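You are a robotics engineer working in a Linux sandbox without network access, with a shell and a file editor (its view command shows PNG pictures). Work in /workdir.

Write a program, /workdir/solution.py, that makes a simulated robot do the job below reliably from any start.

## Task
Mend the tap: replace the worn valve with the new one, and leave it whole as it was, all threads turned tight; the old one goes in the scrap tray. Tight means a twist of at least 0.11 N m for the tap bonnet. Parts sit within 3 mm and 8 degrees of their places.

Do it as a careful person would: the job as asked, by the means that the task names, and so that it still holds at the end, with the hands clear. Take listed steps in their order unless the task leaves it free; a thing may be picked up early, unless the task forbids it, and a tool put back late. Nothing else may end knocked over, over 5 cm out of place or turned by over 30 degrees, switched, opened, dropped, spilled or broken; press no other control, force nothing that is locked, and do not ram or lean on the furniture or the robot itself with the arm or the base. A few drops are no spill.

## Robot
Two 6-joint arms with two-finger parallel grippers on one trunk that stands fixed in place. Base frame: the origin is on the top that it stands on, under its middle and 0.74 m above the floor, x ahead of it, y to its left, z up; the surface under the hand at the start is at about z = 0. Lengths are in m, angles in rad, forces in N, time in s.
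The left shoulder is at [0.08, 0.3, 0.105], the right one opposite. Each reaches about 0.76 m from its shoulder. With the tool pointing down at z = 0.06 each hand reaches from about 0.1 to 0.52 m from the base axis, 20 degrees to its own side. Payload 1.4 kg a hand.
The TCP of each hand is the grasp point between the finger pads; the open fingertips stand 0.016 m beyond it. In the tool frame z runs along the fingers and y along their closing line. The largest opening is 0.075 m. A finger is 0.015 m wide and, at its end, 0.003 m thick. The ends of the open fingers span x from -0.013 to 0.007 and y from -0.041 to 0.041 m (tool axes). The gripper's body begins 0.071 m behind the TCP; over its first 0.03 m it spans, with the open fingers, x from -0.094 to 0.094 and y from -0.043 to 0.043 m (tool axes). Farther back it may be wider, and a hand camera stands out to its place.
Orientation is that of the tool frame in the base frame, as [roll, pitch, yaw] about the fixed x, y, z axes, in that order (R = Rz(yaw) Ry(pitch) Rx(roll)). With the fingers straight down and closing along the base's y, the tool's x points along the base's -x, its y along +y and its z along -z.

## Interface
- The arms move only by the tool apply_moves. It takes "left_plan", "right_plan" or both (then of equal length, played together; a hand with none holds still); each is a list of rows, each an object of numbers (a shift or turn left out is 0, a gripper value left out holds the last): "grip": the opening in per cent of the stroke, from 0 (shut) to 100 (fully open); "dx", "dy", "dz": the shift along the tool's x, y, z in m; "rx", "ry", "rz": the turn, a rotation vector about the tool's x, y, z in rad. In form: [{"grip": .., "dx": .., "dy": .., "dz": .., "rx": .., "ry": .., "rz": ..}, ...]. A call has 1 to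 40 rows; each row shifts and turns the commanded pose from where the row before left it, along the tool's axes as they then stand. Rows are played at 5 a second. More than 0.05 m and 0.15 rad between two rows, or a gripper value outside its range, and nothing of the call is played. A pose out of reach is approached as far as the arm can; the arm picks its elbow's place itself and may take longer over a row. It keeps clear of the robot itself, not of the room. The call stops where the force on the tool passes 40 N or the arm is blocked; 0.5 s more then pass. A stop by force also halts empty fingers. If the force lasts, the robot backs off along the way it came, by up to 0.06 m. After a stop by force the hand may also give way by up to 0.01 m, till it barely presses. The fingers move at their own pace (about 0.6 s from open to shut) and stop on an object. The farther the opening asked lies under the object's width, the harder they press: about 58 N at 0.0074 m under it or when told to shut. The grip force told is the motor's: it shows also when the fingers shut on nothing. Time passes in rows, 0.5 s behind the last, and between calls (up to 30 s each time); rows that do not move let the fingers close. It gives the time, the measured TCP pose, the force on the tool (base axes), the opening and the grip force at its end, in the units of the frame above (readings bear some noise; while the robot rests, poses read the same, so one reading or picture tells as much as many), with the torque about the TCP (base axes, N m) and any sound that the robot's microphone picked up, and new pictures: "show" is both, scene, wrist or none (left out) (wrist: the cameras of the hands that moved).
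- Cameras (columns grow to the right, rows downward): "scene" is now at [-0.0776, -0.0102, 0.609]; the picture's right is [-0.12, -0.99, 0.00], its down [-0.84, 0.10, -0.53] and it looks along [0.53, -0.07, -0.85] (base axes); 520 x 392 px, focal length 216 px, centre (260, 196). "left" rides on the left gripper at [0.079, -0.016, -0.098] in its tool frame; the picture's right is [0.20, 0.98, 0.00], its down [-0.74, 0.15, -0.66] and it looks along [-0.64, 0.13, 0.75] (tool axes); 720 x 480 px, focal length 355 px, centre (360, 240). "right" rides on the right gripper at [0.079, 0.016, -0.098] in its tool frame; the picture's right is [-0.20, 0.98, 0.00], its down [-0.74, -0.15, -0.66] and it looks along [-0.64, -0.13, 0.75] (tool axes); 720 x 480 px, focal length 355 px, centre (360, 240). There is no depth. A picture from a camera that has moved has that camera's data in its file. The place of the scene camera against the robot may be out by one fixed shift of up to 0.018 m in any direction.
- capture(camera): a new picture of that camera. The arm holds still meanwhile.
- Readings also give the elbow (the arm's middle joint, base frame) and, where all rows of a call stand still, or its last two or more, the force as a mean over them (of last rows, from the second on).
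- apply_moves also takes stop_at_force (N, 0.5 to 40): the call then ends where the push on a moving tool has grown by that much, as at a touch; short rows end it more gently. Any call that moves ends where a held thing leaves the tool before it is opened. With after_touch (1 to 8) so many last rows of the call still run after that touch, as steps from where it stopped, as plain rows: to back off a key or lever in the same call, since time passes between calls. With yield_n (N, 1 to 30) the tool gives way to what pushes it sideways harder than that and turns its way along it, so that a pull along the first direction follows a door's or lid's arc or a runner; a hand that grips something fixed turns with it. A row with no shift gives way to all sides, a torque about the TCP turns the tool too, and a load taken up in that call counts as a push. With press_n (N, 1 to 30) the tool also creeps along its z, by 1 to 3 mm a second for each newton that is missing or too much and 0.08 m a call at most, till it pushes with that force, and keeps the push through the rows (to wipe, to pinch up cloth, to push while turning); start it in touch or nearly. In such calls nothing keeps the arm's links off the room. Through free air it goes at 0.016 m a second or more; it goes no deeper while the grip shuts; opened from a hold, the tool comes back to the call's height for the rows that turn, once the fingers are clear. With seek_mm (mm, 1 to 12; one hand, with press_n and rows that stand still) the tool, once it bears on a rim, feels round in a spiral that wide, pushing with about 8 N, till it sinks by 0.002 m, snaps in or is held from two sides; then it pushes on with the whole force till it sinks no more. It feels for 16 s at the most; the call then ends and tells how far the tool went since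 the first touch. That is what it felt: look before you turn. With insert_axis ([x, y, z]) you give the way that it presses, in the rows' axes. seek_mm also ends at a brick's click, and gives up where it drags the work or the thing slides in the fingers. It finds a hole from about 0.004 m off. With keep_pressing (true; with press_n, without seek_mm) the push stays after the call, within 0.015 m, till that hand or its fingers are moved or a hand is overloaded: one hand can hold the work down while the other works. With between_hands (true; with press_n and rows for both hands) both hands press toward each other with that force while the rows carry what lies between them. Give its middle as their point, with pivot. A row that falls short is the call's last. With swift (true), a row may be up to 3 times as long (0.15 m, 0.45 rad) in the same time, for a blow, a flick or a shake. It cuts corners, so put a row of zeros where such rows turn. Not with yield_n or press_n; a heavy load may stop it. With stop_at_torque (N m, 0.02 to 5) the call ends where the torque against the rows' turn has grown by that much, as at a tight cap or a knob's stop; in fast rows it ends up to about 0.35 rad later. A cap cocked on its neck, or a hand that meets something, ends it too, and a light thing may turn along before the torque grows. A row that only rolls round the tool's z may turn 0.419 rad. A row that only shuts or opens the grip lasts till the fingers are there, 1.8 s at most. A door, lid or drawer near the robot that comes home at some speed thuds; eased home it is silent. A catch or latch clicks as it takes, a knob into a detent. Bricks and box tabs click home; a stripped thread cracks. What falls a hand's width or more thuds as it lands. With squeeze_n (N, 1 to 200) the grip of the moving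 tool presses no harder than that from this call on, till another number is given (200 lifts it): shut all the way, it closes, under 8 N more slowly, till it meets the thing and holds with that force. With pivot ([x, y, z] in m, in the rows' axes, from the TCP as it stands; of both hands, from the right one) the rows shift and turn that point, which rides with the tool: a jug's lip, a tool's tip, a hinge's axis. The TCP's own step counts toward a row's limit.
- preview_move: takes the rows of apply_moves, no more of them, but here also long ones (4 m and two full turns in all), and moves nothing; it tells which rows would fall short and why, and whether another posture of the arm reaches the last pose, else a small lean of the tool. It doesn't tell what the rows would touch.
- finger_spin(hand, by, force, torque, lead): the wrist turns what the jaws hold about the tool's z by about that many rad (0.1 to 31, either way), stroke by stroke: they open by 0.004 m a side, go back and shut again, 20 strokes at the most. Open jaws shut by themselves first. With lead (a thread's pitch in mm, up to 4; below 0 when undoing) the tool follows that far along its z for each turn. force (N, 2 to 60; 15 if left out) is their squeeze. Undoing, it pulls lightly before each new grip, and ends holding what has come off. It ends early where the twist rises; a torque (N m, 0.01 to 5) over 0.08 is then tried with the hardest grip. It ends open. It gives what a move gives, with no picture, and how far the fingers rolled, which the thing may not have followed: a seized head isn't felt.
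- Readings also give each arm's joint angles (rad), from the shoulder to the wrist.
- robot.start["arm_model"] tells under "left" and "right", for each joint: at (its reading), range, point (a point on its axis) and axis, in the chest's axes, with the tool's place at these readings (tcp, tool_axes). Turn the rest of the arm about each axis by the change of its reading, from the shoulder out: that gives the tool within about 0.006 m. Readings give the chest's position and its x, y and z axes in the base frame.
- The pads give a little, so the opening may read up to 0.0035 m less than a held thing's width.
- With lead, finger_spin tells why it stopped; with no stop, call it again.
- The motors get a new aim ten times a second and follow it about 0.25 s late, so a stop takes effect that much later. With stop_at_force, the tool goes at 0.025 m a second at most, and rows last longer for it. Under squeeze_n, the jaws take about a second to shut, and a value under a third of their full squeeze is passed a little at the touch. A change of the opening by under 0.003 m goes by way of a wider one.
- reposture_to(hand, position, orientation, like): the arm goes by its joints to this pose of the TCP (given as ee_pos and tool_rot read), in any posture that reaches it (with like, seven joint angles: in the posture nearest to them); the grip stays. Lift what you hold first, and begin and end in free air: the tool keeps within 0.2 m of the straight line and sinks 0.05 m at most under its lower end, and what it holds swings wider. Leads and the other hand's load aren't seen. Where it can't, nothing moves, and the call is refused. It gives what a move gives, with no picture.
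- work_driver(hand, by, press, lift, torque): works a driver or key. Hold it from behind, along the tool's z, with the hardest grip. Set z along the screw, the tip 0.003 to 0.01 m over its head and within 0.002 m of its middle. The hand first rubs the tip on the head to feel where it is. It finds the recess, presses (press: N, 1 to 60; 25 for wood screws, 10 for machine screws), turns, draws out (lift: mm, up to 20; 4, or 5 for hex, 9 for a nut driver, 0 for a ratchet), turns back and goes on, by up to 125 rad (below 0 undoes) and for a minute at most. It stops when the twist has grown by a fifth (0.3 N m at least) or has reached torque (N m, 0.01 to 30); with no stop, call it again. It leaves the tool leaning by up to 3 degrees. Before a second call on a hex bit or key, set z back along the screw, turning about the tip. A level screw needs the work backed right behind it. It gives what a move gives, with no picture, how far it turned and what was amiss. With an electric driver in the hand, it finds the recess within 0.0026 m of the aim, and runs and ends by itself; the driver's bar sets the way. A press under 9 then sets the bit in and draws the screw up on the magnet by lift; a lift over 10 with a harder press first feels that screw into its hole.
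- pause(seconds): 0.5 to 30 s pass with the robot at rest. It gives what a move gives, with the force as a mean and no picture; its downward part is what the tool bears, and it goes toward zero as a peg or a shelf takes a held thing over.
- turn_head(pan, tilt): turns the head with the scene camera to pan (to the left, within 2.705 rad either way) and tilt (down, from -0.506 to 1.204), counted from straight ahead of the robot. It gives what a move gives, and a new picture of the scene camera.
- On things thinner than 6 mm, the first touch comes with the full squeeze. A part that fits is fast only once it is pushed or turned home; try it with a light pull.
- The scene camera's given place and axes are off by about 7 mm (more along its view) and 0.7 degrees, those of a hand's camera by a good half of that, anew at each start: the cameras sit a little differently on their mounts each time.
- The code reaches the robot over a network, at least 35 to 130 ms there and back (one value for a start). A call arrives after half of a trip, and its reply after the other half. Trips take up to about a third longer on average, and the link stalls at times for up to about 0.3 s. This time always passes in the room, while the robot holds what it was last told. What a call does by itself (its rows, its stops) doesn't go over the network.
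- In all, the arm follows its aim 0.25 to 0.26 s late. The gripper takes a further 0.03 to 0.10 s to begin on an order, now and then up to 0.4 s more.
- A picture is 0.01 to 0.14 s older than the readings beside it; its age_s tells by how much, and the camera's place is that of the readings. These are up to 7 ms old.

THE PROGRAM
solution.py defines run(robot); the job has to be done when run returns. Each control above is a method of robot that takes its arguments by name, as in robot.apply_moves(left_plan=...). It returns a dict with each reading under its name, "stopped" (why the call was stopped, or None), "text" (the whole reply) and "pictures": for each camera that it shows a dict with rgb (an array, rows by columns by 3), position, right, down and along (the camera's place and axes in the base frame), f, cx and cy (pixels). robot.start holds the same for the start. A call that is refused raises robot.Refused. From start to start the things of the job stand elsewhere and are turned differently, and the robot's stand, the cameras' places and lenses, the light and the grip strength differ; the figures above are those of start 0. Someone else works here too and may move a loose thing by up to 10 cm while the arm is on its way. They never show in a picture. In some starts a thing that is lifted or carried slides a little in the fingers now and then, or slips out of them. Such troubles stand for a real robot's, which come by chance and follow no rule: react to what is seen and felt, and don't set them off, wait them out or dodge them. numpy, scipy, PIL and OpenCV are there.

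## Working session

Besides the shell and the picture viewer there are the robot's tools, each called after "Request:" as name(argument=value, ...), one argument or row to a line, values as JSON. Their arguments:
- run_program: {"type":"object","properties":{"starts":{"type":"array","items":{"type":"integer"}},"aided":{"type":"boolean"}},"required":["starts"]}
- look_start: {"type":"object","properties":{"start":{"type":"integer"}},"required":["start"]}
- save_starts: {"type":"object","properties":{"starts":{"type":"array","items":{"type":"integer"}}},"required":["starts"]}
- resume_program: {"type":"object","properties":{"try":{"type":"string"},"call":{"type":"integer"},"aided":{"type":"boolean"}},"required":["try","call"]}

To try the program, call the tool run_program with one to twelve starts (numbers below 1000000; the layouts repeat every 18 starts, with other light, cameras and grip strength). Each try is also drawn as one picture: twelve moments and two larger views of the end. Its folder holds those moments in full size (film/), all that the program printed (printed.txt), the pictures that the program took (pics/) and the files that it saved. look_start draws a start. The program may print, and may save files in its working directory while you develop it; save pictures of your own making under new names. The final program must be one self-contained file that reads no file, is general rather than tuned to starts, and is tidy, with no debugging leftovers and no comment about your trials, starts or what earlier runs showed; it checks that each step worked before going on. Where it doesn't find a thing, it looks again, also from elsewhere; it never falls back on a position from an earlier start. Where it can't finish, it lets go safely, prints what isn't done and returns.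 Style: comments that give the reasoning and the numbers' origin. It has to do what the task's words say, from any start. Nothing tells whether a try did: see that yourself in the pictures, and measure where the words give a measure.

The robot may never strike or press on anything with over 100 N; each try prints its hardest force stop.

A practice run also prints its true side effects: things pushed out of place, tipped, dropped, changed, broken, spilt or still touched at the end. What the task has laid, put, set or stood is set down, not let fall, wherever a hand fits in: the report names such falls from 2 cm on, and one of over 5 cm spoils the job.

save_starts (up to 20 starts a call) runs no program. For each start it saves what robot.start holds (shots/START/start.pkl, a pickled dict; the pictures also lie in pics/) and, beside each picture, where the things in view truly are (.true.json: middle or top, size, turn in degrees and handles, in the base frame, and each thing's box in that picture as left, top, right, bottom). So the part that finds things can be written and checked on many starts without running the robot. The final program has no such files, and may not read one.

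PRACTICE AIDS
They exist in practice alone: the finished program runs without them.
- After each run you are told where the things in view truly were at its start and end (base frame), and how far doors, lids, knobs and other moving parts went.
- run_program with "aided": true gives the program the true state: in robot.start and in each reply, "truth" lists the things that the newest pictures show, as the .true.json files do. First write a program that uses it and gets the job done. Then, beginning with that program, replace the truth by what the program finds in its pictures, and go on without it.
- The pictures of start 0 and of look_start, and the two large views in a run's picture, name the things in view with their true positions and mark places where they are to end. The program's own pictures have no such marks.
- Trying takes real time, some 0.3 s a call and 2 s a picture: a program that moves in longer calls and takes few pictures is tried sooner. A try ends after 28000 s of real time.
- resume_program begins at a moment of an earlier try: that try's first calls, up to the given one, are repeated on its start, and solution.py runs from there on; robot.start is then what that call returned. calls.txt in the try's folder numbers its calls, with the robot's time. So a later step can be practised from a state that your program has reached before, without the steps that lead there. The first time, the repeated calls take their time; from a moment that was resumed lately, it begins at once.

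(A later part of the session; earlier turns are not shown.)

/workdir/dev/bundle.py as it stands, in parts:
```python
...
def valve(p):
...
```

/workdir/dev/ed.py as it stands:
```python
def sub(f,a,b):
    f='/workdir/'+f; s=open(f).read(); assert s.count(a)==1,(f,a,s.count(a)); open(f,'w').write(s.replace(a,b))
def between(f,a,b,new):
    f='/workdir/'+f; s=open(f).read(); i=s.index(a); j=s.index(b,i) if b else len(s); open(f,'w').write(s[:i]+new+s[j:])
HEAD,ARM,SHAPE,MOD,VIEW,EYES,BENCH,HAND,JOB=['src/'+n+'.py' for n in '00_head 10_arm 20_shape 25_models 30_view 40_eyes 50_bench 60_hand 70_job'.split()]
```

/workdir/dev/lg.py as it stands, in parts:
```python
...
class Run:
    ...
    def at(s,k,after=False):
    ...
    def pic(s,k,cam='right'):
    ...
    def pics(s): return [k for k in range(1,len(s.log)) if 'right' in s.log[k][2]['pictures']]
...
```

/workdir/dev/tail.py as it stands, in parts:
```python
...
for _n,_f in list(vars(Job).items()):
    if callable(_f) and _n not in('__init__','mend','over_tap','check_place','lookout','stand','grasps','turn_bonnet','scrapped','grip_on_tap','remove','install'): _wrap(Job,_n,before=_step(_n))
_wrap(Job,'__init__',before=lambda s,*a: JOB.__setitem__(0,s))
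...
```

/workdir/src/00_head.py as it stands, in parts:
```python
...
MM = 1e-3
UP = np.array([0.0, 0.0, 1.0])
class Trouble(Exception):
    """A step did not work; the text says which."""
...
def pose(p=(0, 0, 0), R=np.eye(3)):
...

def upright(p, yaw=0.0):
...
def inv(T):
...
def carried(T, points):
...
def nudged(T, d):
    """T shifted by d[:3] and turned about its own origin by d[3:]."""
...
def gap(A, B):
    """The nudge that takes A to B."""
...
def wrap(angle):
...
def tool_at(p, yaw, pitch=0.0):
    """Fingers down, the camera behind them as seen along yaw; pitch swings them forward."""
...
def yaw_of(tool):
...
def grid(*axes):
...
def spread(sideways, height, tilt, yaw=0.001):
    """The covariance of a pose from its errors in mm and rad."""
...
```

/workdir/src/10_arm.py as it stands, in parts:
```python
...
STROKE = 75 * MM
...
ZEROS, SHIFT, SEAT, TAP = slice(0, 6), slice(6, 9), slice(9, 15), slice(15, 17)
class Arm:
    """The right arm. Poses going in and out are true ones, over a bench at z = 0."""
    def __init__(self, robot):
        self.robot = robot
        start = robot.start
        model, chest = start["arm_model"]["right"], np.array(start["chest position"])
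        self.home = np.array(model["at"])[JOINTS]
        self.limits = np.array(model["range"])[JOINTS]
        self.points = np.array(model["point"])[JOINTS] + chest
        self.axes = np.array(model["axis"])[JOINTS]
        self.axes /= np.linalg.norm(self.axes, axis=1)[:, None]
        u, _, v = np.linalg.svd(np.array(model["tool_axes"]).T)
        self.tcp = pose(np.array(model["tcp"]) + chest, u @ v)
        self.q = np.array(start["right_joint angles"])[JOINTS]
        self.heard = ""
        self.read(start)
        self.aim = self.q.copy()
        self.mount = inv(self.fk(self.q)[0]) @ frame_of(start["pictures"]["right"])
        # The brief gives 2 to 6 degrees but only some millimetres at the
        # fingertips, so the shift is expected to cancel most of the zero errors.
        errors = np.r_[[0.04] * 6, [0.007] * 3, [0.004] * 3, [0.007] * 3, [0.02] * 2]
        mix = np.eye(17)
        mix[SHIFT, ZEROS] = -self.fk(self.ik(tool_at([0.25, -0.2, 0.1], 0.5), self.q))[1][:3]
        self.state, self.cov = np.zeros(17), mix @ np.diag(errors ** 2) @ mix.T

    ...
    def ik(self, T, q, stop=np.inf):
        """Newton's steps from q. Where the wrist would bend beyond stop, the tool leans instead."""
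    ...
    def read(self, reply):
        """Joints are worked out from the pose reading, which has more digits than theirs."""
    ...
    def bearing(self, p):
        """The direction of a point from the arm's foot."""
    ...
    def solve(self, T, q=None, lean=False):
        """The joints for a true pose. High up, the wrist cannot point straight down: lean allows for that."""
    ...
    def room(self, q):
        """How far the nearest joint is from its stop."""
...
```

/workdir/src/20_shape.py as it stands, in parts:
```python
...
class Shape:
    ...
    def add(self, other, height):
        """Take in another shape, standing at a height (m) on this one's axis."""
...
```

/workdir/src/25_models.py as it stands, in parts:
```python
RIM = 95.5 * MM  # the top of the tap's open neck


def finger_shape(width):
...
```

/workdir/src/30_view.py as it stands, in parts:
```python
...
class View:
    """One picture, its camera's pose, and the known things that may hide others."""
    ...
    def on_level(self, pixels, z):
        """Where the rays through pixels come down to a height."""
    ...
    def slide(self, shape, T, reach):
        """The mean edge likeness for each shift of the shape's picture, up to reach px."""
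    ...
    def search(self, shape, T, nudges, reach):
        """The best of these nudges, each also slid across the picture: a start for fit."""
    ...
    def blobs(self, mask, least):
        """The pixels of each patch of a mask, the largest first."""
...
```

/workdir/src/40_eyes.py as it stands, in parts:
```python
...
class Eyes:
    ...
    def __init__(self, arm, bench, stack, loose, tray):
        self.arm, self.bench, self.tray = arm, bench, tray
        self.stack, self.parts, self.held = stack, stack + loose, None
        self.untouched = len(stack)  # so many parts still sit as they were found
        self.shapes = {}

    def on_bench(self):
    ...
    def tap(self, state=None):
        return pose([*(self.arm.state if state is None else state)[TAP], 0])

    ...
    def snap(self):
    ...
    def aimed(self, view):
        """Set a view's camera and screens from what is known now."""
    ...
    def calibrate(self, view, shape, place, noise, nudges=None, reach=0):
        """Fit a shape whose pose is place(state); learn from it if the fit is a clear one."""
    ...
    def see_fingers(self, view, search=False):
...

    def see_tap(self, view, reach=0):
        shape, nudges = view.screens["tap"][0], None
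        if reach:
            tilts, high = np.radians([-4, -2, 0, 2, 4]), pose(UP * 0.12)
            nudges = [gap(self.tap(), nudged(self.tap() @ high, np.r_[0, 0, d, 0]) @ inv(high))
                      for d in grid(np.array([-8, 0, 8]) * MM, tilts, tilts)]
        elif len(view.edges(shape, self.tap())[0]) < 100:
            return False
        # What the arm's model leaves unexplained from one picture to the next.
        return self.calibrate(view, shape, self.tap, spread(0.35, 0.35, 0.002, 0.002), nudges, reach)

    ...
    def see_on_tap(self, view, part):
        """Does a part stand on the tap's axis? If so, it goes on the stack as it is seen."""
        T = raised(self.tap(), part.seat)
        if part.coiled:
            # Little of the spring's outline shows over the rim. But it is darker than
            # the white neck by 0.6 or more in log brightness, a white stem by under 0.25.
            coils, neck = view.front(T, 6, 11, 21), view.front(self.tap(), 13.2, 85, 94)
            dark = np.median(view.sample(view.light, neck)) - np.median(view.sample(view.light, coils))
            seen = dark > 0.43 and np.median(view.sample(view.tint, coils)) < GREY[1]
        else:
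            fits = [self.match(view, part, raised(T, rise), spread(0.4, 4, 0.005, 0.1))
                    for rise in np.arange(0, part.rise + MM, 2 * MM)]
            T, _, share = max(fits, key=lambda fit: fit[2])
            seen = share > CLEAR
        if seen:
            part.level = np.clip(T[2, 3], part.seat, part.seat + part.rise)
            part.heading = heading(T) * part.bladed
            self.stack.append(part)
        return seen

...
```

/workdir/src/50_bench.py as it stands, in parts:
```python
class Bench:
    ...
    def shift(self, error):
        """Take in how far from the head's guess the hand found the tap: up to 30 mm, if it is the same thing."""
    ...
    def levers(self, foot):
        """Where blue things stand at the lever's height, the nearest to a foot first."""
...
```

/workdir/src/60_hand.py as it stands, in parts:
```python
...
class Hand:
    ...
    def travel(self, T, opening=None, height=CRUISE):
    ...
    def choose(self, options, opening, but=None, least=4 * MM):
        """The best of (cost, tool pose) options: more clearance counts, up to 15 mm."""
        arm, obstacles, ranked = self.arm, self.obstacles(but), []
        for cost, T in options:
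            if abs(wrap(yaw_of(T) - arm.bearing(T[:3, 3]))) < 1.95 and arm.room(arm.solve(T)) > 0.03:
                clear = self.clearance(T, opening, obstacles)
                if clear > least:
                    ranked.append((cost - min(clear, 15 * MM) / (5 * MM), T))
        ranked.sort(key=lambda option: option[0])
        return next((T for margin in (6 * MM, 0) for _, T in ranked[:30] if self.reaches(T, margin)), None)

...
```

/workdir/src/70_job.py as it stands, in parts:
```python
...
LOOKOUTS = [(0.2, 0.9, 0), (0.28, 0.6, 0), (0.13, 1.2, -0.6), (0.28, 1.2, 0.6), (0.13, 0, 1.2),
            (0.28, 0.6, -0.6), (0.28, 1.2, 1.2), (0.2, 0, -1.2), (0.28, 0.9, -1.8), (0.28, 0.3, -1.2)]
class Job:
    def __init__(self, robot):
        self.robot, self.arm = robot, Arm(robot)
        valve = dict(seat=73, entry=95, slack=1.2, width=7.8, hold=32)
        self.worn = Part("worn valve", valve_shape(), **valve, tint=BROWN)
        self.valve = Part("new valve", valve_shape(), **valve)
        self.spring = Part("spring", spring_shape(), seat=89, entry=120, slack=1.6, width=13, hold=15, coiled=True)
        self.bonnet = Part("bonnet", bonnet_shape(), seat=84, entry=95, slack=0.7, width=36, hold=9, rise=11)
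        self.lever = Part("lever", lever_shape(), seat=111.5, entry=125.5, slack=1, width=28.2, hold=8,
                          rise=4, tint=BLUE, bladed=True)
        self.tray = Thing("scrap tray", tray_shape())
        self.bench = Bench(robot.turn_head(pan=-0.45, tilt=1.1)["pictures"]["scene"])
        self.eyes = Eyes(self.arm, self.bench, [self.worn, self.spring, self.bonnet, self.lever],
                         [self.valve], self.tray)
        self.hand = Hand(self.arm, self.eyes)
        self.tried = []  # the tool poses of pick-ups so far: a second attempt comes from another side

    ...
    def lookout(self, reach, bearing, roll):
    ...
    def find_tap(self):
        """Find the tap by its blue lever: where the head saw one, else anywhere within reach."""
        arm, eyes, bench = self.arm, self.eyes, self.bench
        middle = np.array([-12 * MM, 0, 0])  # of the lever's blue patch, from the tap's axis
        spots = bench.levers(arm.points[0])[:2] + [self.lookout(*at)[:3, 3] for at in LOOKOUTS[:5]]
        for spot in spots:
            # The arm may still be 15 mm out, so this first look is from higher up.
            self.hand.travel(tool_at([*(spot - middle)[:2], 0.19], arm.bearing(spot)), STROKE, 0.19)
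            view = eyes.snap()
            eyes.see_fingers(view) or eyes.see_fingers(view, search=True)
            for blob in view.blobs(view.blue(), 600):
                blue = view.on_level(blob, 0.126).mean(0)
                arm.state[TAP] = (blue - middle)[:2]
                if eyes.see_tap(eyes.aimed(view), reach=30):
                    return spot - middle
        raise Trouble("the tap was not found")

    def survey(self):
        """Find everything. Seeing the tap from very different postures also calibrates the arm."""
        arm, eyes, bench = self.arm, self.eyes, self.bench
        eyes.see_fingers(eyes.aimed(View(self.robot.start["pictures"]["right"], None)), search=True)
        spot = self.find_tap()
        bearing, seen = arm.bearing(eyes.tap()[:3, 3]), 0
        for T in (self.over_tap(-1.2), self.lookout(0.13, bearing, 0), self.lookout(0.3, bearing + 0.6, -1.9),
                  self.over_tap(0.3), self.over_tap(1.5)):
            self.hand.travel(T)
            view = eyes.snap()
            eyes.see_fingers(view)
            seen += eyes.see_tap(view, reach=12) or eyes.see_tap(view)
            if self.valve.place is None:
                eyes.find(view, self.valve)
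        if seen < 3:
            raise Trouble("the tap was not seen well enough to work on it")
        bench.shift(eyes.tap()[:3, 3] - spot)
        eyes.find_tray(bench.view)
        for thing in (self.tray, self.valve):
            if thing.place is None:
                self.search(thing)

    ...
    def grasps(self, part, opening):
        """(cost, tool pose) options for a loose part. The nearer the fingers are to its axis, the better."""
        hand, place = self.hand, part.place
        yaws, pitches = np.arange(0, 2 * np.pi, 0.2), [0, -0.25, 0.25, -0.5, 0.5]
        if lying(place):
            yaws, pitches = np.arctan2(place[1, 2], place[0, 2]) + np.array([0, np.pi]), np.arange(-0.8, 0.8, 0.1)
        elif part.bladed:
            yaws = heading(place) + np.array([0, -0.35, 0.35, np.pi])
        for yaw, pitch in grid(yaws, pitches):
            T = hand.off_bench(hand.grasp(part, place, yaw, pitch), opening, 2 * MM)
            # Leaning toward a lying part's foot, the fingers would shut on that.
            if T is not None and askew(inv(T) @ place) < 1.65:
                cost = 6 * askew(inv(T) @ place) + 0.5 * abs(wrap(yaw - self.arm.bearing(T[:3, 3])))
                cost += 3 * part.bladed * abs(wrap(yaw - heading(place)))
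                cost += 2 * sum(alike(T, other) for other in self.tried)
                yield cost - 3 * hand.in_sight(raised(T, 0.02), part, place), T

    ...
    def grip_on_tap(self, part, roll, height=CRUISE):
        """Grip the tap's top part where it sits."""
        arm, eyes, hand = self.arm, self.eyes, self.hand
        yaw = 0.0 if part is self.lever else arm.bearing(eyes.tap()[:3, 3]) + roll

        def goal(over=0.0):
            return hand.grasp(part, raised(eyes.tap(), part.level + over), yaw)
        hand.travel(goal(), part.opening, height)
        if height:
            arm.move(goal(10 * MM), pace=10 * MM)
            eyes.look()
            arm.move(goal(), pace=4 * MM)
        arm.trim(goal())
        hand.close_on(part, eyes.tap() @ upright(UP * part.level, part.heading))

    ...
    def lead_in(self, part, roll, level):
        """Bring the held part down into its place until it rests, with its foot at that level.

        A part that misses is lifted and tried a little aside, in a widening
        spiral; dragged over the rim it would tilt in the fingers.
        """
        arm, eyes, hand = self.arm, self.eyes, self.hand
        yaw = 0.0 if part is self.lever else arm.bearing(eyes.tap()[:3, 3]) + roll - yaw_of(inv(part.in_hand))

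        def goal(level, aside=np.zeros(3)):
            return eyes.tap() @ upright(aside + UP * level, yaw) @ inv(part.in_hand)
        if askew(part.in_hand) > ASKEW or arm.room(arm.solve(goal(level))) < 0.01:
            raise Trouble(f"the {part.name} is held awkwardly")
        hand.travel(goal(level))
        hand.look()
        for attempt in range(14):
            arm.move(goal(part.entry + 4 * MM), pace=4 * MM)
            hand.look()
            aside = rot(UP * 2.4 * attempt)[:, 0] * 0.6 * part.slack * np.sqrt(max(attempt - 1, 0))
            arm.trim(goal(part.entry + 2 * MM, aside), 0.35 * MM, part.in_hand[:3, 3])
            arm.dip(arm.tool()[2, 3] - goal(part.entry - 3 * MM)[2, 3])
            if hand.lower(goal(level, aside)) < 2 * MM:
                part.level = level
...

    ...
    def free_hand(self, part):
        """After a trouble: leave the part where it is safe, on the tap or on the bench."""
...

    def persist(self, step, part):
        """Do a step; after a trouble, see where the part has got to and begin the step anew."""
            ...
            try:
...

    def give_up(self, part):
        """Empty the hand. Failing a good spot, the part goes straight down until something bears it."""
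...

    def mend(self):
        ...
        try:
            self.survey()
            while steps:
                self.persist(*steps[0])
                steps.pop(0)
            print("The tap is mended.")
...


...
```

```bash
cd /workdir && for d in $(ls -dv runs/01[89]_start* runs/02[0-3]_start*); do echo -n "${d#runs/} "; awk '/persist/{exit} /take_off/{exit} /cal tap/{ if(!n++){ gsub(/[\[\]]/," "); y=$NF; printf "yaw %4.0f | ", y; printf "%s%s ", ($4?"":"!"), $5} else printf "%s%s ", ($4?"":"!"), $5} /cal fing/{f=f sprintf("%s%s ", ($4?"":"!"), $5)} END{print "| " f}' $d/log.txt; done | cut -c1-150
```

```text
018_start4 yaw   18 | 0.69 0.57 0.69 0.60 0.68 0.76 | 0.93 0.92 0.98 0.94 0.97 0.95 0.93 
018_start10 yaw   32 | 0.75 0.69 0.75 0.63 0.69 0.77 | 0.94 0.96 0.95 0.97 0.99 0.97 0.96 
018_start11 yaw  -14 | 0.77 0.77 0.77 0.70 0.80 0.75 | 0.98 0.98 0.96 0.97 0.99 0.97 0.97 
018_start12 yaw   17 | 0.68 0.63 0.64 0.55 0.58 0.66 | 0.96 0.96 0.91 0.90 0.95 0.96 0.93 
018_start13 yaw   14 | 0.72 0.60 0.72 0.56 0.69 0.70 | 0.96 0.96 0.97 0.97 0.98 0.98 0.97 
018_start14 yaw   51 | 0.67 0.62 0.64 0.59 0.64 0.68 | 0.93 0.92 0.96 0.97 0.97 0.96 0.96 
018_start15 yaw   -1 | 0.64 0.57 0.60 0.56 0.61 0.68 | 0.93 0.92 0.96 0.90 0.96 0.90 0.92 
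018_start16 yaw  -76 | 0.65 0.59 0.63 0.56 0.64 0.64 | 0.96 0.93 0.96 0.95 0.97 0.95 0.93 
019_start17 yaw   73 | 0.58 0.58 0.53 0.44 0.56 0.59 | 0.87 0.94 0.91 0.92 0.90 0.93 0.92 
019_start18 yaw   11 | 0.66 0.60 0.64 0.53 0.64 0.70 | 0.91 0.96 0.95 0.96 0.95 0.98 0.91 
019_start19 yaw  -72 | 0.74 0.64 0.71 0.67 0.70 0.71 | 0.95 0.94 0.95 0.97 0.98 0.98 0.99 
019_start20 yaw   23 | 0.60 0.63 0.63 0.54 0.61 0.65 | 0.89 0.89 0.93 0.94 0.94 0.95 0.95 
019_start21 yaw  -30 | 0.78 0.66 0.66 0.61 0.67 0.70 | 0.93 0.96 0.96 0.96 0.95 0.95 0.97 
019_start22 yaw   26 | 0.65 0.54 0.65 0.52 0.62 0.65 | 0.93 0.96 0.95 0.95 0.98 0.97 0.94 
019_start23 yaw  -33 | 0.64 0.58 0.54 0.57 0.54 0.62 | 0.92 0.92 0.94 0.88 0.93 0.93 0.90 
019_start24 yaw  -27 | 0.72 0.71 0.68 0.61 0.74 0.67 | 0.95 0.98 0.98 0.97 1.00 0.99 0.93 
019_start25 yaw   26 | 0.82 0.71 0.71 0.67 0.74 0.69 | 0.95 0.96 0.98 0.98 0.99 0.95 0.97 
019_start26 yaw  -14 | 0.83 0.76 0.71 0.74 0.78 0.71 | 0.97 0.97 0.98 0.95 0.99 0.96 0.97 
019_start27 yaw    0 | 0.64 0.46 0.60 0.43 0.58 0.59 | 0.93 0.90 0.90 0.91 0.94 0.91 0.90 
019_start28 yaw   35 | 0.74 0.69 0.72 0.68 0.72 0.75 | 0.96 0.95 0.97 0.97 0.96 0.96 0.93 
020_start30 yaw   13 | 0.67 0.66 0.71 0.57 0.69 0.71 | 0.96 0.95 0.93 0.95 0.94 0.96 0.95 
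020_start31 yaw   19 | 0.70 0.62 0.66 0.50 0.66 0.65 | 0.91 0.97 0.96 0.97 0.97 0.97 0.94 
020_start32 yaw   54 | 0.65 0.53 0.55 0.53 0.60 0.60 | 0.90 0.87 0.93 0.94 0.96 0.95 0.96 
020_start33 yaw   -6 | 0.76 0.78 0.71 0.69 0.75 0.75 | 0.98 0.93 0.97 0.95 0.99 0.98 0.98 
021_start34 yaw  -75 | 0.64 0.58 0.56 0.49 0.59 0.59 | 0.90 0.93 0.91 0.93 0.95 0.96 0.92 
021_start35 yaw   64 | 0.72 0.69 0.72 0.63 0.71 0.71 | 0.97 0.97 0.93 0.95 0.97 0.97 0.96 
021_start36 yaw   12 | 0.62 0.46 0.53 0.45 0.58 0.61 | 0.88 0.93 0.91 0.92 0.88 0.89 0.89 
021_start37 yaw  -68 | 0.73 0.65 0.73 0.69 0.71 0.70 | 0.94 0.94 0.96 0.98 0.98 0.97 0.98 
022_start37 yaw  -67 | 0.76 0.66 0.74 0.68 0.72 0.72 | 0.94 0.94 0.95 0.98 0.97 0.97 0.98 
022_start38 yaw   25 | 0.72 0.76 0.72 0.59 0.70 0.72 | 0.96 0.98 0.96 0.98 0.99 0.99 0.99 
022_start39 yaw  -30 | 0.79 0.76 0.66 0.68 0.74 0.74 | 0.98 0.98 0.98 0.97 0.96 0.96 0.96 
022_start40 yaw   28 | 0.68 0.62 0.69 0.57 0.67 0.73 | 0.92 0.96 0.92 0.95 0.97 0.95 0.91 
023_start37 yaw  -55 | 0.50 !0.65 !0.30 0.67 0.65 0.69 0.71 | 0.94 0.95 0.94 0.97 0.96 0.97 0.98 
023_start39 yaw  -30 | 0.77 0.80 0.67 0.66 0.79 0.73 | 0.98 0.98 0.98 0.97 0.96 0.96 0.95 
023_start41 yaw  -40 | 0.79 0.79 0.70 0.71 0.74 0.72 | 0.95 0.97 0.98 0.96 0.97 0.96 0.98 
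023_start42 yaw  -26 | 0.69 0.61 0.66 0.54 0.63 0.61 | 0.90 0.93 0.95 0.96 0.97 0.97 0.89 
```

```bash
cd /workdir && cat > dev/t5.py <<'EOF'
exec(open('/workdir/dev/lg.py').read())
def first(r,yaws,jit,rng):
    k=r.pics()[0]
    class RB:
        start=r.start
        def turn_head(s,**kw): return {'pictures':{'scene':r.pic(1,'scene')}}
    j=Job(RB()); e=j.eyes; a=j.arm
    e.see_fingers(e.aimed(View(r.start['pictures']['right'],None)),search=True)
    b=r.at(k); a.q,a.width=b.q.copy(),b.width
    v=e.aimed(View(r.pic(k),None)); e.see_fingers(v) or e.see_fingers(v,search=True)
    blue=v.on_level(v.blobs(v.blue(),600)[0],.126).mean(0); st,cov=a.state.copy(),a.cov.copy(); out=[]
    for ys in yaws:
        row=[]
        for t in range(jit):
            a.state,a.cov=st.copy(),cov.copy(); a.state[TAP]=blue[:2]+[.012,0]+np.random.default_rng(t).normal(0,.002,2)*(t>0); e.aimed(v)
            tilts, high = np.radians([-4, -2, 0, 2, 4]), pose(UP * 0.12)
            nud=[gap(e.tap(), nudged(e.tap() @ high, np.r_[0, 0, d]) @ inv(high)) for d in grid(np.array([-8, 0, 8]) * MM, tilts, tilts, np.radians(ys))]
            f=v.fit; res=[]
            v.fit=lambda *x,**kw:(res.append(f(*x,**kw)),res[-1])[1]
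            e.calibrate(v,v.screens['tap'][0],e.tap,spread(0.35, 0.35, 0.002, 0.002),nud,30); del v.fit
            row.append('%.2f'%res[0][2])
        out.append(' '.join(row))
    return out
for name in sys.argv[1:]:
    t=time.time(); print(name[5:],' | '.join(first(Run(name[5:]),([0],[-4,0,4]),3,None)),'%.0fs'%(time.time()-t),flush=True)
EOF
(python3 dev/t5.py runs/023_start37 runs/018_start1[046] runs/019_start1[79] runs/019_start27 > /tmp/o1 &  python3 dev/t5.py runs/021_start3[4567] runs/020_start32 runs/019_start23 runs/024_start37 > /tmp/o2; wait); cat /tmp/o1 /tmp/o2
```

```text
023_start37 0.50 0.74 0.53 | 0.74 0.74 0.74 9s
018_start10 0.75 0.76 0.75 | 0.75 0.75 0.75 7s
018_start14 0.67 0.68 0.68 | 0.68 0.68 0.69 10s
018_start16 0.65 0.65 0.65 | 0.65 0.65 0.65 11s
019_start17 0.58 0.50 0.58 | 0.58 0.57 0.57 8s
019_start19 0.74 0.74 0.74 | 0.74 0.74 0.74 8s
019_start27 0.64 0.64 0.64 | 0.64 0.64 0.64 8s
021_start34 0.64 0.64 0.64 | 0.64 0.65 0.64 10s
021_start35 0.72 0.73 0.72 | 0.72 0.73 0.72 8s
021_start36 0.62 0.62 0.62 | 0.62 0.62 0.62 8s
021_start37 0.73 0.72 0.48 | 0.73 0.73 0.74 8s
020_start32 0.65 0.64 0.65 | 0.64 0.64 0.64 10s
019_start23 0.64 0.64 0.64 | 0.64 0.64 0.65 10s
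024_start37 0.75 0.75 0.58 | 0.76 0.75 0.75 12s
```

```bash
cd /workdir && cp -r src old/src_024 && cat > /tmp/e.py <<'EOF'
exec(open('/workdir/dev/ed.py').read())
# the tap's heading
sub(EYES,'''        self.shapes = {}
''','''        self.facing = 0.0  # the tap's heading; its lever's blade points the opposite way
        self.shapes = {}
''')
sub(EYES,"return pose([*(self.arm.state if state is None else state)[TAP], 0])","return upright([*(self.arm.state if state is None else state)[TAP], 0], self.facing)")
between(EYES,'    def see_tap(self','        elif len(view.edges','''    def find_tap(self, view):
        """Take each blue patch for the lever, which gives a rough place and heading, and try the tap there."""
        lever = self.stack[-1]
        for blob in view.blobs(view.blue(), 600):
            patch = view.on_level(blob, PATCH[2]).mean(0)
            view.screens = {}
            places = [upright(patch, yaw) @ pose(UP * lever.seat - PATCH) for yaw in np.arange(-3.1, 3.2, 0.05)]
            place = max(places, key=lambda T: view.slide(lever.shape, T, 12).max())
            # Up to 0.15 rad may be the arm's own error. Booking it there keeps
            # the hand's idea of the bench in line with the head's.
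            self.facing = heading(place) * (abs(heading(place)) > 0.15)
            self.arm.state[TAP] = place[:2, 3]
            if self.see_tap(self.aimed(view), reach=30):
                return True
        return False

    def see_tap(self, view, reach=0):
        """Learn from the tap in a picture. With reach (px), it is first searched for."""
        shape, nudges = view.screens["tap"][0], None
        if reach:
            turns, top = np.radians([-4, -2, 0, 2, 4]), pose(UP * 0.12)
            nudges = [gap(self.tap(), nudged(self.tap() @ top, np.r_[0, 0, d]) @ inv(top))
                      for d in grid(np.array([-8, 0, 8]) * MM, turns, turns, turns[::2])]
''')
sub(EYES,'part.heading = heading(T) * part.bladed','part.heading = wrap(heading(T) - self.facing) * part.bladed')
sub(MOD,'''RIM = 95.5 * MM  # the top of the tap's open neck
''','''RIM = 95.5 * MM  # the top of the tap's open neck
PATCH = np.array([-12, 0, 126]) * MM  # the middle of the lever's blue top, in the tap's frame
''')
sub(BENCH,'view.on_level(blob, 0.126)','view.on_level(blob, PATCH[2])')
between(JOB,'        middle = np.array([-12 * MM','        raise Trouble("the tap was not found")','''        for spot in bench.levers(arm.points[0])[:2] + [self.lookout(*at)[:3, 3] for at in LOOKOUTS[:5]]:
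            # The arm may still be 15 mm out, so this first look is from higher up.
            self.hand.travel(tool_at([*spot[:2], 0.19], arm.bearing(spot)), STROKE, 0.19)
            view = eyes.snap()
            if not eyes.see_fingers(view):
                eyes.see_fingers(view, search=True)
            if eyes.find_tap(view):
                return spot
''')
sub(JOB,'bench.shift(eyes.tap()[:3, 3] - spot)','bench.shift(carried(eyes.tap(), PATCH) - spot)')
sub(JOB,'yaw = 0.0 if part is self.lever else arm.bearing(eyes.tap()[:3, 3]) + roll\n','yaw = eyes.facing if part is self.lever else arm.bearing(eyes.tap()[:3, 3]) + roll\n')
sub(JOB,'''        yaw = 0.0 if part is self.lever else arm.bearing(eyes.tap()[:3, 3]) + roll - yaw_of(inv(part.in_hand))
''','''        yaw = 0.0  # of the part on the tap: only the lever's matters, the others suit the wrist
        if part is not self.lever:
            yaw = arm.bearing(eyes.tap()[:3, 3]) + roll - yaw_of(inv(part.in_hand)) - eyes.facing
''')
# survey from scratch
sub(ARM,'''        # The brief gives 2 to 6''','''        self.forget()

    def forget(self):
        """Go back to what is known before any picture."""
        # The brief gives 2 to 6''')
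sub(ARM,"self.ik(tool_at([0.25, -0.2, 0.1], 0.5), self.q)","self.ik(tool_at([0.25, -0.2, 0.1], 0.5), self.home)")
sub(JOB,'''        eyes.see_fingers(eyes.aimed(View(self.robot.start["pictures"]["right"], None)), search=True)
''','''        eyes.see_fingers(eyes.snap(), search=True)
''')
sub(JOB,'''        self.robot, self.arm = robot, Arm(robot)
''','''        self.arm = Arm(robot)
''')
between(JOB,'    def persist(self','    def give_up(','''    def recover(self, part):
        """After a trouble: empty the hand, and see where the part has got to."""
        self.free_hand(part)
        if part.place is None and not self.see_on_tap(part):
            self.search(part)

    def forget(self):
        """After a survey that failed, nothing that it learnt is trusted."""
        self.arm.forget()
        self.valve.place = self.tray.place = None

    @staticmethod
    def persist(step, recover, attempts, *part):
        """Do a step; after a trouble, recover and begin it anew."""
        for attempt in range(1, attempts + 1):
            try:
                if attempt > 1:
                    recover(*part)
                return step(*part)
            except Trouble as trouble:
                if attempt == attempts:
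                    raise
                print(f"Trying again, since {trouble}.")

''')
sub(JOB,'''            self.survey()
            while steps:
                self.persist(*steps[0])
''','''            self.persist(self.survey, self.forget, 3)
            while steps:
                self.persist(steps[0][0], self.recover, 8, steps[0][1])
''')
# lean cap
sub(HAND,'''            if abs(wrap(yaw_of(T) - arm.bearing(T[:3, 3]))) < 1.95 and arm.room(arm.solve(T)) > 0.03:
''','''            # Leaning by over 0.65 rad brings the forearm, which has no model here, down to the bench.
            roll, lean = abs(wrap(yaw_of(T) - arm.bearing(T[:3, 3]))), np.arccos(min(-T[2, 2], 1))
            if roll < 1.95 and lean < 0.65 and arm.room(arm.solve(T)) > 0.03:
''')
sub(JOB,'np.arange(-0.8, 0.8, 0.1)','np.linspace(-0.6, 0.6, 13)')
EOF
python3 /tmp/e.py
sed -i "s/'over_tap','check_place'/'over_tap','persist','check_place'/" dev/tail.py
sed -i "s/if _sys._getframe(2).f_code.co_name=='mend': CHK.*/pass/" dev/tail.py
cat > dev/t6.py <<'EOF'
exec(open('/workdir/dev/lg.py').read())
for name in sys.argv[1:]:
    r=Run(name[5:]); k=r.pics()[0]
    class RB:
        start=r.start
        def turn_head(s,**kw): return {'pictures':{'scene':r.pic(1,'scene')}}
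    j=Job(RB()); e=j.eyes; a=j.arm
    e.see_fingers(e.aimed(View(r.start['pictures']['right'],None)),search=True)
    b=r.at(k); a.q,a.width=b.q.copy(),b.width
    v=e.aimed(View(r.pic(k),None)); e.see_fingers(v)
    hs=[]; h0=heading
    def heading(T): hs.append(h0(T)); return hs[-1]
    f=v.fit; res=[]; v.fit=lambda *x,**kw:(res.append(f(*x,**kw)),res[-1])[1]
    ok=e.find_tap(v); heading=h0
    print(name[5:],ok,'h %.2f'%hs[0],'share %.2f yaw %.2f'%(res[0][2],res[0][0][5]),end=';  ',flush=True)
EOF
(python3 dev/t6.py runs/018_start* runs/020_start* runs/021_start* runs/023_start* > /tmp/o1 &  python3 dev/t6.py runs/019_start* runs/022_start* > /tmp/o2; wait); cat /tmp/o1 /tmp/o2
```

```text
018_start10 True h -0.00 share 0.75 yaw 0.03;  018_start11 True h -0.05 share 0.77 yaw -0.01;  018_start12 True h -0.00 share 0.68 yaw 0.02;  018_start13 True h -0.00 share 0.72 yaw 0.01;  018_start14 True h 0.05 share 0.68 yaw 0.05;  018_start15 True h -0.00 share 0.64 yaw -0.00;  018_start16 True h -0.10 share 0.65 yaw -0.08;  018_start4 True h -0.00 share 0.69 yaw 0.02;  020_start30 True h -0.00 share 0.67 yaw 0.01;  020_start31 True h -0.00 share 0.70 yaw 0.02;  020_start32 True h 0.05 share 0.63 yaw 0.05;  020_start33 True h -0.00 share 0.76 yaw -0.01;  021_start34 True h -0.05 share 0.64 yaw -0.07;  021_start35 True h 0.05 share 0.73 yaw 0.06;  021_start36 True h -0.00 share 0.62 yaw 0.01;  021_start37 True h -0.05 share 0.72 yaw -0.07;  023_start37 True h -0.05 share 0.74 yaw -0.07;  023_start39 True h -0.05 share 0.77 yaw -0.03;  023_start41 True h -0.05 share 0.79 yaw -0.04;  023_start42 True h -0.00 share 0.69 yaw -0.03;  019_start17 True h 0.10 share 0.57 yaw 0.07;  019_start18 True h -0.00 share 0.66 yaw 0.01;  019_start19 True h -0.05 share 0.74 yaw -0.07;  019_start20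 True h -0.00 share 0.60 yaw 0.02;  019_start21 True h -0.05 share 0.78 yaw -0.03;  019_start22 True h -0.00 share 0.65 yaw 0.03;  019_start23 True h -0.05 share 0.64 yaw -0.03;  019_start24 True h -0.00 share 0.72 yaw -0.03;  019_start25 True h -0.00 share 0.82 yaw 0.03;  019_start26 True h -0.00 share 0.83 yaw -0.01;  019_start27 True h -0.00 share 0.64 yaw 0.00;  019_start28 True h -0.00 share 0.74 yaw 0.04;  022_start37 True h -0.05 share 0.76 yaw -0.07;  022_start38 True h -0.00 share 0.72 yaw 0.02;  022_start39 True h -0.05 share 0.79 yaw -0.03;  022_start40 True h -0.00 share 0.68 yaw 0.03;  
```

```bash
cd /workdir && cat src/*.py > /tmp/all.py && awk 'length>110{print FILENAME":"FNR": "length}' src/*.py; python3 - <<'EOF'
import ast,re
s=open('/tmp/all.py').read(); t=ast.parse(s)
names=set()
for n in ast.walk(t):
    if isinstance(n,(ast.FunctionDef,ast.ClassDef)): names.add(n.name)
    if isinstance(n,ast.Attribute) and isinstance(n.ctx,ast.Store): names.add(n.attr)
for n in t.body:
    if isinstance(n,ast.Assign):
        for x in ast.walk(n.targets[0]):
            if isinstance(x,ast.Name): names.add(x.id)
print('once:',[n for n in names if len(re.findall(r'\b'+n+r'\b',s))<2])
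for f in ast.walk(t):
    if isinstance(f,ast.FunctionDef):
        st={x.id for x in ast.walk(f) if isinstance(x,ast.Name) and isinstance(x.ctx,ast.Store)}|{a.arg for a in f.args.args}
        ld={x.id for x in ast.walk(f) if isinstance(x,ast.Name) and isinstance(x.ctx,ast.Load)}
        if st-ld-{'_'}: print(f.name,st-ld-{'_'})
EOF
sed -n 1,400p src/70_job.py | sed -n '28,235p'
```

```text
src/00_head.py:62: 111
src/30_view.py:199: 111
src/40_eyes.py:27: 116
src/40_eyes.py:29: 115
src/40_eyes.py:140: 111
src/40_eyes.py:145: 112
src/50_bench.py:24: 113
src/70_job.py:19: 115
src/70_job.py:123: 115
src/70_job.py:172: 116
src/70_job.py:193: 119
src/70_job.py:202: 119
src/70_job.py:255: 114
once: ['run']
blobs {'self', 'count'}
match {'self'}
see_room {'self'}
clearance {'self'}
pick_up {'eyes'}
        self.tried = []  # the tool poses of pick-ups so far: a second attempt comes from another side

    # -------------------------------------------------------- looking

    def over_tap(self, roll=0.0, height=CRUISE):
        p = self.eyes.tap()[:3, 3]
        return tool_at(p + UP * height, self.arm.bearing(p) + roll)

    def lookout(self, reach, bearing, roll):
        return upright(self.arm.points[0] * [1, 1, 0], bearing) @ tool_at([reach, 0, CRUISE], roll)

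    def find_tap(self):
        """Find the tap by its blue lever: where the head saw one, else anywhere within reach."""
        arm, eyes, bench = self.arm, self.eyes, self.bench
        for spot in bench.levers(arm.points[0])[:2] + [self.lookout(*at)[:3, 3] for at in LOOKOUTS[:5]]:
            # The arm may still be 15 mm out, so this first look is from higher up.
            self.hand.travel(tool_at([*spot[:2], 0.19], arm.bearing(spot)), STROKE, 0.19)
            view = eyes.snap()
            if not eyes.see_fingers(view):
                eyes.see_fingers(view, search=True)
            if eyes.find_tap(view):
                return spot
        raise Trouble("the tap was not found")

    def survey(self):
        """Find everything. Seeing the tap from very different postures also calibrates the arm."""
        arm, eyes, bench = self.arm, self.eyes, self.bench
        eyes.see_fingers(eyes.snap(), search=True)
        spot = self.find_tap()
        bearing, seen = arm.bearing(eyes.tap()[:3, 3]), 0
        for T in (self.over_tap(-1.2), self.lookout(0.13, bearing, 0), self.lookout(0.3, bearing + 0.6, -1.9),
                  self.over_tap(0.3), self.over_tap(1.5)):
            self.hand.travel(T)
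            view = eyes.snap()
            eyes.see_fingers(view)
            seen += eyes.see_tap(view, reach=12) or eyes.see_tap(view)
            if self.valve.place is None:
                eyes.find(view, self.valve)
        if seen < 3:
            raise Trouble("the tap was not seen well enough to work on it")
        bench.shift(carried(eyes.tap(), PATCH) - spot)
        eyes.find_tray(bench.view)
        for thing in (self.tray, self.valve):
            if thing.place is None:
                self.search(thing)

    def search(self, thing):
        """Look from one place after another, first from those that face where it last was."""
        if thing.place is not None:
            thing.last, thing.place = thing.place[:3, 3], None
        poses = [self.lookout(*at) for at in LOOKOUTS]
        if thing.last is not None:
            # The middle of the picture falls on the bench 0.12 m ahead of the fingers.
            poses.sort(key=lambda T: np.linalg.norm((carried(T, [-0.12, 0, 0]) - thing.last)[:2]))
        best, views = CLEAR + 0.05, []
        for T in poses:
            self.hand.travel(T, None if self.eyes.held else STROKE)
            views.append(self.eyes.look())
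            best = max(best, self.eyes.find(views[-1], thing, best))
            if best > SURE:
                return
        # Look-alikes are commoner for a part on its side, so that comes last.
        # A lever on its side or back could not be put on again by one hand.
        for view in views if thing not in (self.tray, self.lever) else ():
            best = max(best, self.eyes.find(view, thing, best, fallen=True))
        if thing.place is None:
            raise Trouble(f"the {thing.name} was not found")

    def check_place(self, part, reach):
        """Is a loose part where it is thought to be? If not, it is looked for."""
        view = self.eyes.look()
        if self.eyes.see(view, part, reach):
            return True
        if not self.eyes.find(view, part):
            self.search(part)
        return False

    def see_on_tap(self, part):
        """Look for a part on the tap, from up to three sides."""
        eyes = self.eyes
        if part in eyes.stack:
            eyes.unstack(part)
        for roll in (0.0, -1.0, 1.0):
            self.hand.travel(self.over_tap(roll), STROKE)
            if eyes.see_on_tap(eyes.look(), part):
                return True
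        return False

    # -------------------------------------------------------- on the bench

    def grasps(self, part, opening):
        """(cost, tool pose) options for a loose part. The nearer the fingers are to its axis, the better."""
        hand, place = self.hand, part.place
        yaws, pitches = np.arange(0, 2 * np.pi, 0.2), [0, -0.25, 0.25, -0.5, 0.5]
        if lying(place):
            yaws, pitches = np.arctan2(place[1, 2], place[0, 2]) + np.array([0, np.pi]), np.linspace(-0.6, 0.6, 13)
        elif part.bladed:
            yaws = heading(place) + np.array([0, -0.35, 0.35, np.pi])
        for yaw, pitch in grid(yaws, pitches):
            T = hand.off_bench(hand.grasp(part, place, yaw, pitch), opening, 2 * MM)
            # Leaning toward a lying part's foot, the fingers would shut on that.
            if T is not None and askew(inv(T) @ place) < 1.65:
                cost = 6 * askew(inv(T) @ place) + 0.5 * abs(wrap(yaw - self.arm.bearing(T[:3, 3])))
                cost += 3 * part.bladed * abs(wrap(yaw - heading(place)))
                cost += 2 * sum(alike(T, other) for other in self.tried)
                yield cost - 3 * hand.in_sight(raised(T, 0.02), part, place), T

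    def pick_up(self, part):
        """Come down on a loose part, looking on the way, for someone may move it."""
        arm, eyes, hand = self.arm, self.eyes, self.hand
        if part.place is None:
            self.search(part)
        for opening, clear in ((part.opening, 4 * MM), (part.width + 9 * MM, 0)):
            T = hand.choose(self.grasps(part, opening), opening, part, clear)
            if T is not None:
                break
        else:
            self.search(part)
            raise Trouble(f"the {part.name} is out of reach")
        self.tried.append(T)
        grasp = inv(part.place) @ T
        hand.travel(T, opening)
        for height, reach in ((75 * MM, 12), (30 * MM, 4), (0, 0)):
            arm.move(raised(part.place @ grasp, height), pace=12 * MM)
            if not self.check_place(part, reach):
                raise Trouble(f"the {part.name} was not where it had been")
        arm.trim(part.place @ grasp)
        hand.close_on(part, part.place)
        arm.move(raised(arm.tool(), 20 * MM), pace=8 * MM)
        hand.look()

    def stand(self, part, spot, least):
        """The best tool pose for standing the held part on a spot, or None.

        A part that was taken lying needs a hand that leans far over. Where the
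        bench is in the way of that, the part is let go tilted and rocks upright.
        """
        hand, bearing, options = self.hand, self.arm.bearing(spot), []
        lean = np.arctan2(-part.in_hand[0, 2], -part.in_hand[2, 2])
        for yaw, tilt in grid(np.arange(0, 2 * np.pi, 0.3), np.linspace(0, lean, 1 + int(abs(lean) / 0.1))):
            T = part.resting(spot, rot(UP * yaw) @ rot(part.in_hand[1, :3] * tilt)) @ inv(part.in_hand)
            T = hand.off_bench(T, part.opening, 0)
            if T is not None:
                # The lever is to be taken again with its blade toward the arm.
                options.append((20 * abs(tilt) + 0.5 * abs(wrap((yaw if part.bladed else yaw_of(T)) - bearing)), T))
        return hand.choose(options, part.opening, least=least)

    def set_down(self, part, T):
        """Lower the held part from over the tool pose T until it stands, and let go."""
        arm, eyes, hand = self.arm, self.eyes, self.hand
        if askew(part.in_hand) > ASKEW:
            hand.travel(T)
        arm.move(raised(T, 15 * MM), pace=15 * MM)
        view = hand.look()
        if part is self.worn and not eyes.see_tray(view, unseen=True):
            raise Trouble("the scrap tray is not where it had been")
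        hand.lower(T, 7 * MM)
        place = arm.tool() @ part.in_hand
        hand.let_go(part)
        part.place = upright([*place[:2, 3], carried(place, part.corners)[:, 2].min()], heading(place))
        part.cov = spread(2, 0.5, 0.02, 0.05)
        arm.move(raised(arm.tool(), 25 * MM), pace=8 * MM)
        self.check_place(part, 6)

    def park(self, part):
        """Stand the held part on bare bench: near the tap, and a hand's room from everything if there is that much."""
        arm, eyes, hand = self.arm, self.eyes, self.hand
        spots = grid(np.arange(0.1, 0.4, 0.01), np.arange(-0.33, 0.05, 0.01), [0.0])
        reach = np.linalg.norm((spots - arm.points[0])[:, :2], axis=1)
        away = np.linalg.norm(spots - carried(eyes.tap(), [0.015, 0, 0]), axis=1)
        taken = [thing.place[:3, 3] for thing in eyes.on_bench()]
        cost = away
        if askew(part.in_hand) > ASKEW:
            # Standing it up takes a leaning hand: as far as can be from all else, and from the robot's trunk.
            cost = -np.min([away - 0.05, reach - 0.15] + [np.linalg.norm(spots - other, axis=1) for other in taken], 0)
        for bare, apart, clear in ((0.03, 0.085, 12 * MM), (0.015, 0.05, 4 * MM)):
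            good = (self.bench.free(spots) > bare) & (reach > 0.17) & (reach < 0.38) & (away > 0.1)
            for spot in spots[good][np.argsort(cost[good])][::2]:
                if any(np.linalg.norm(spot - other) < apart for other in taken):
                    continue
                T = self.stand(part, spot, clear)
                if T is not None:
                    if eyes.see_room(hand.look_down(spot, T), spot):
                        return self.set_down(part, T)
                    taken.append(spot)
        raise Trouble(f"there is no room to set the {part.name} down")

    def scrap(self, part):
        """Stand the held part in the middle of the tray."""
        eyes, hand, tray = self.eyes, self.hand, self.tray
        for _ in range(3):
            if tray.place is not None:
                spot = carried(tray.place, UP * 4 * MM)
                T = self.stand(part, spot, 4 * MM)
                if T is not None and eyes.see_tray(hand.look_down(spot, T)):
                    break
            self.search(tray)
        else:
            raise Trouble("the scrap tray is out of reach")
        self.set_down(part, T)
        if not self.scrapped(part):
            raise Trouble(f"the {part.name} is not in the tray")

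    def scrapped(self, part):
        return part.place is not None and self.eyes.in_tray(carried(part.place, part.middle))

    # -------------------------------------------------------- at the tap
```

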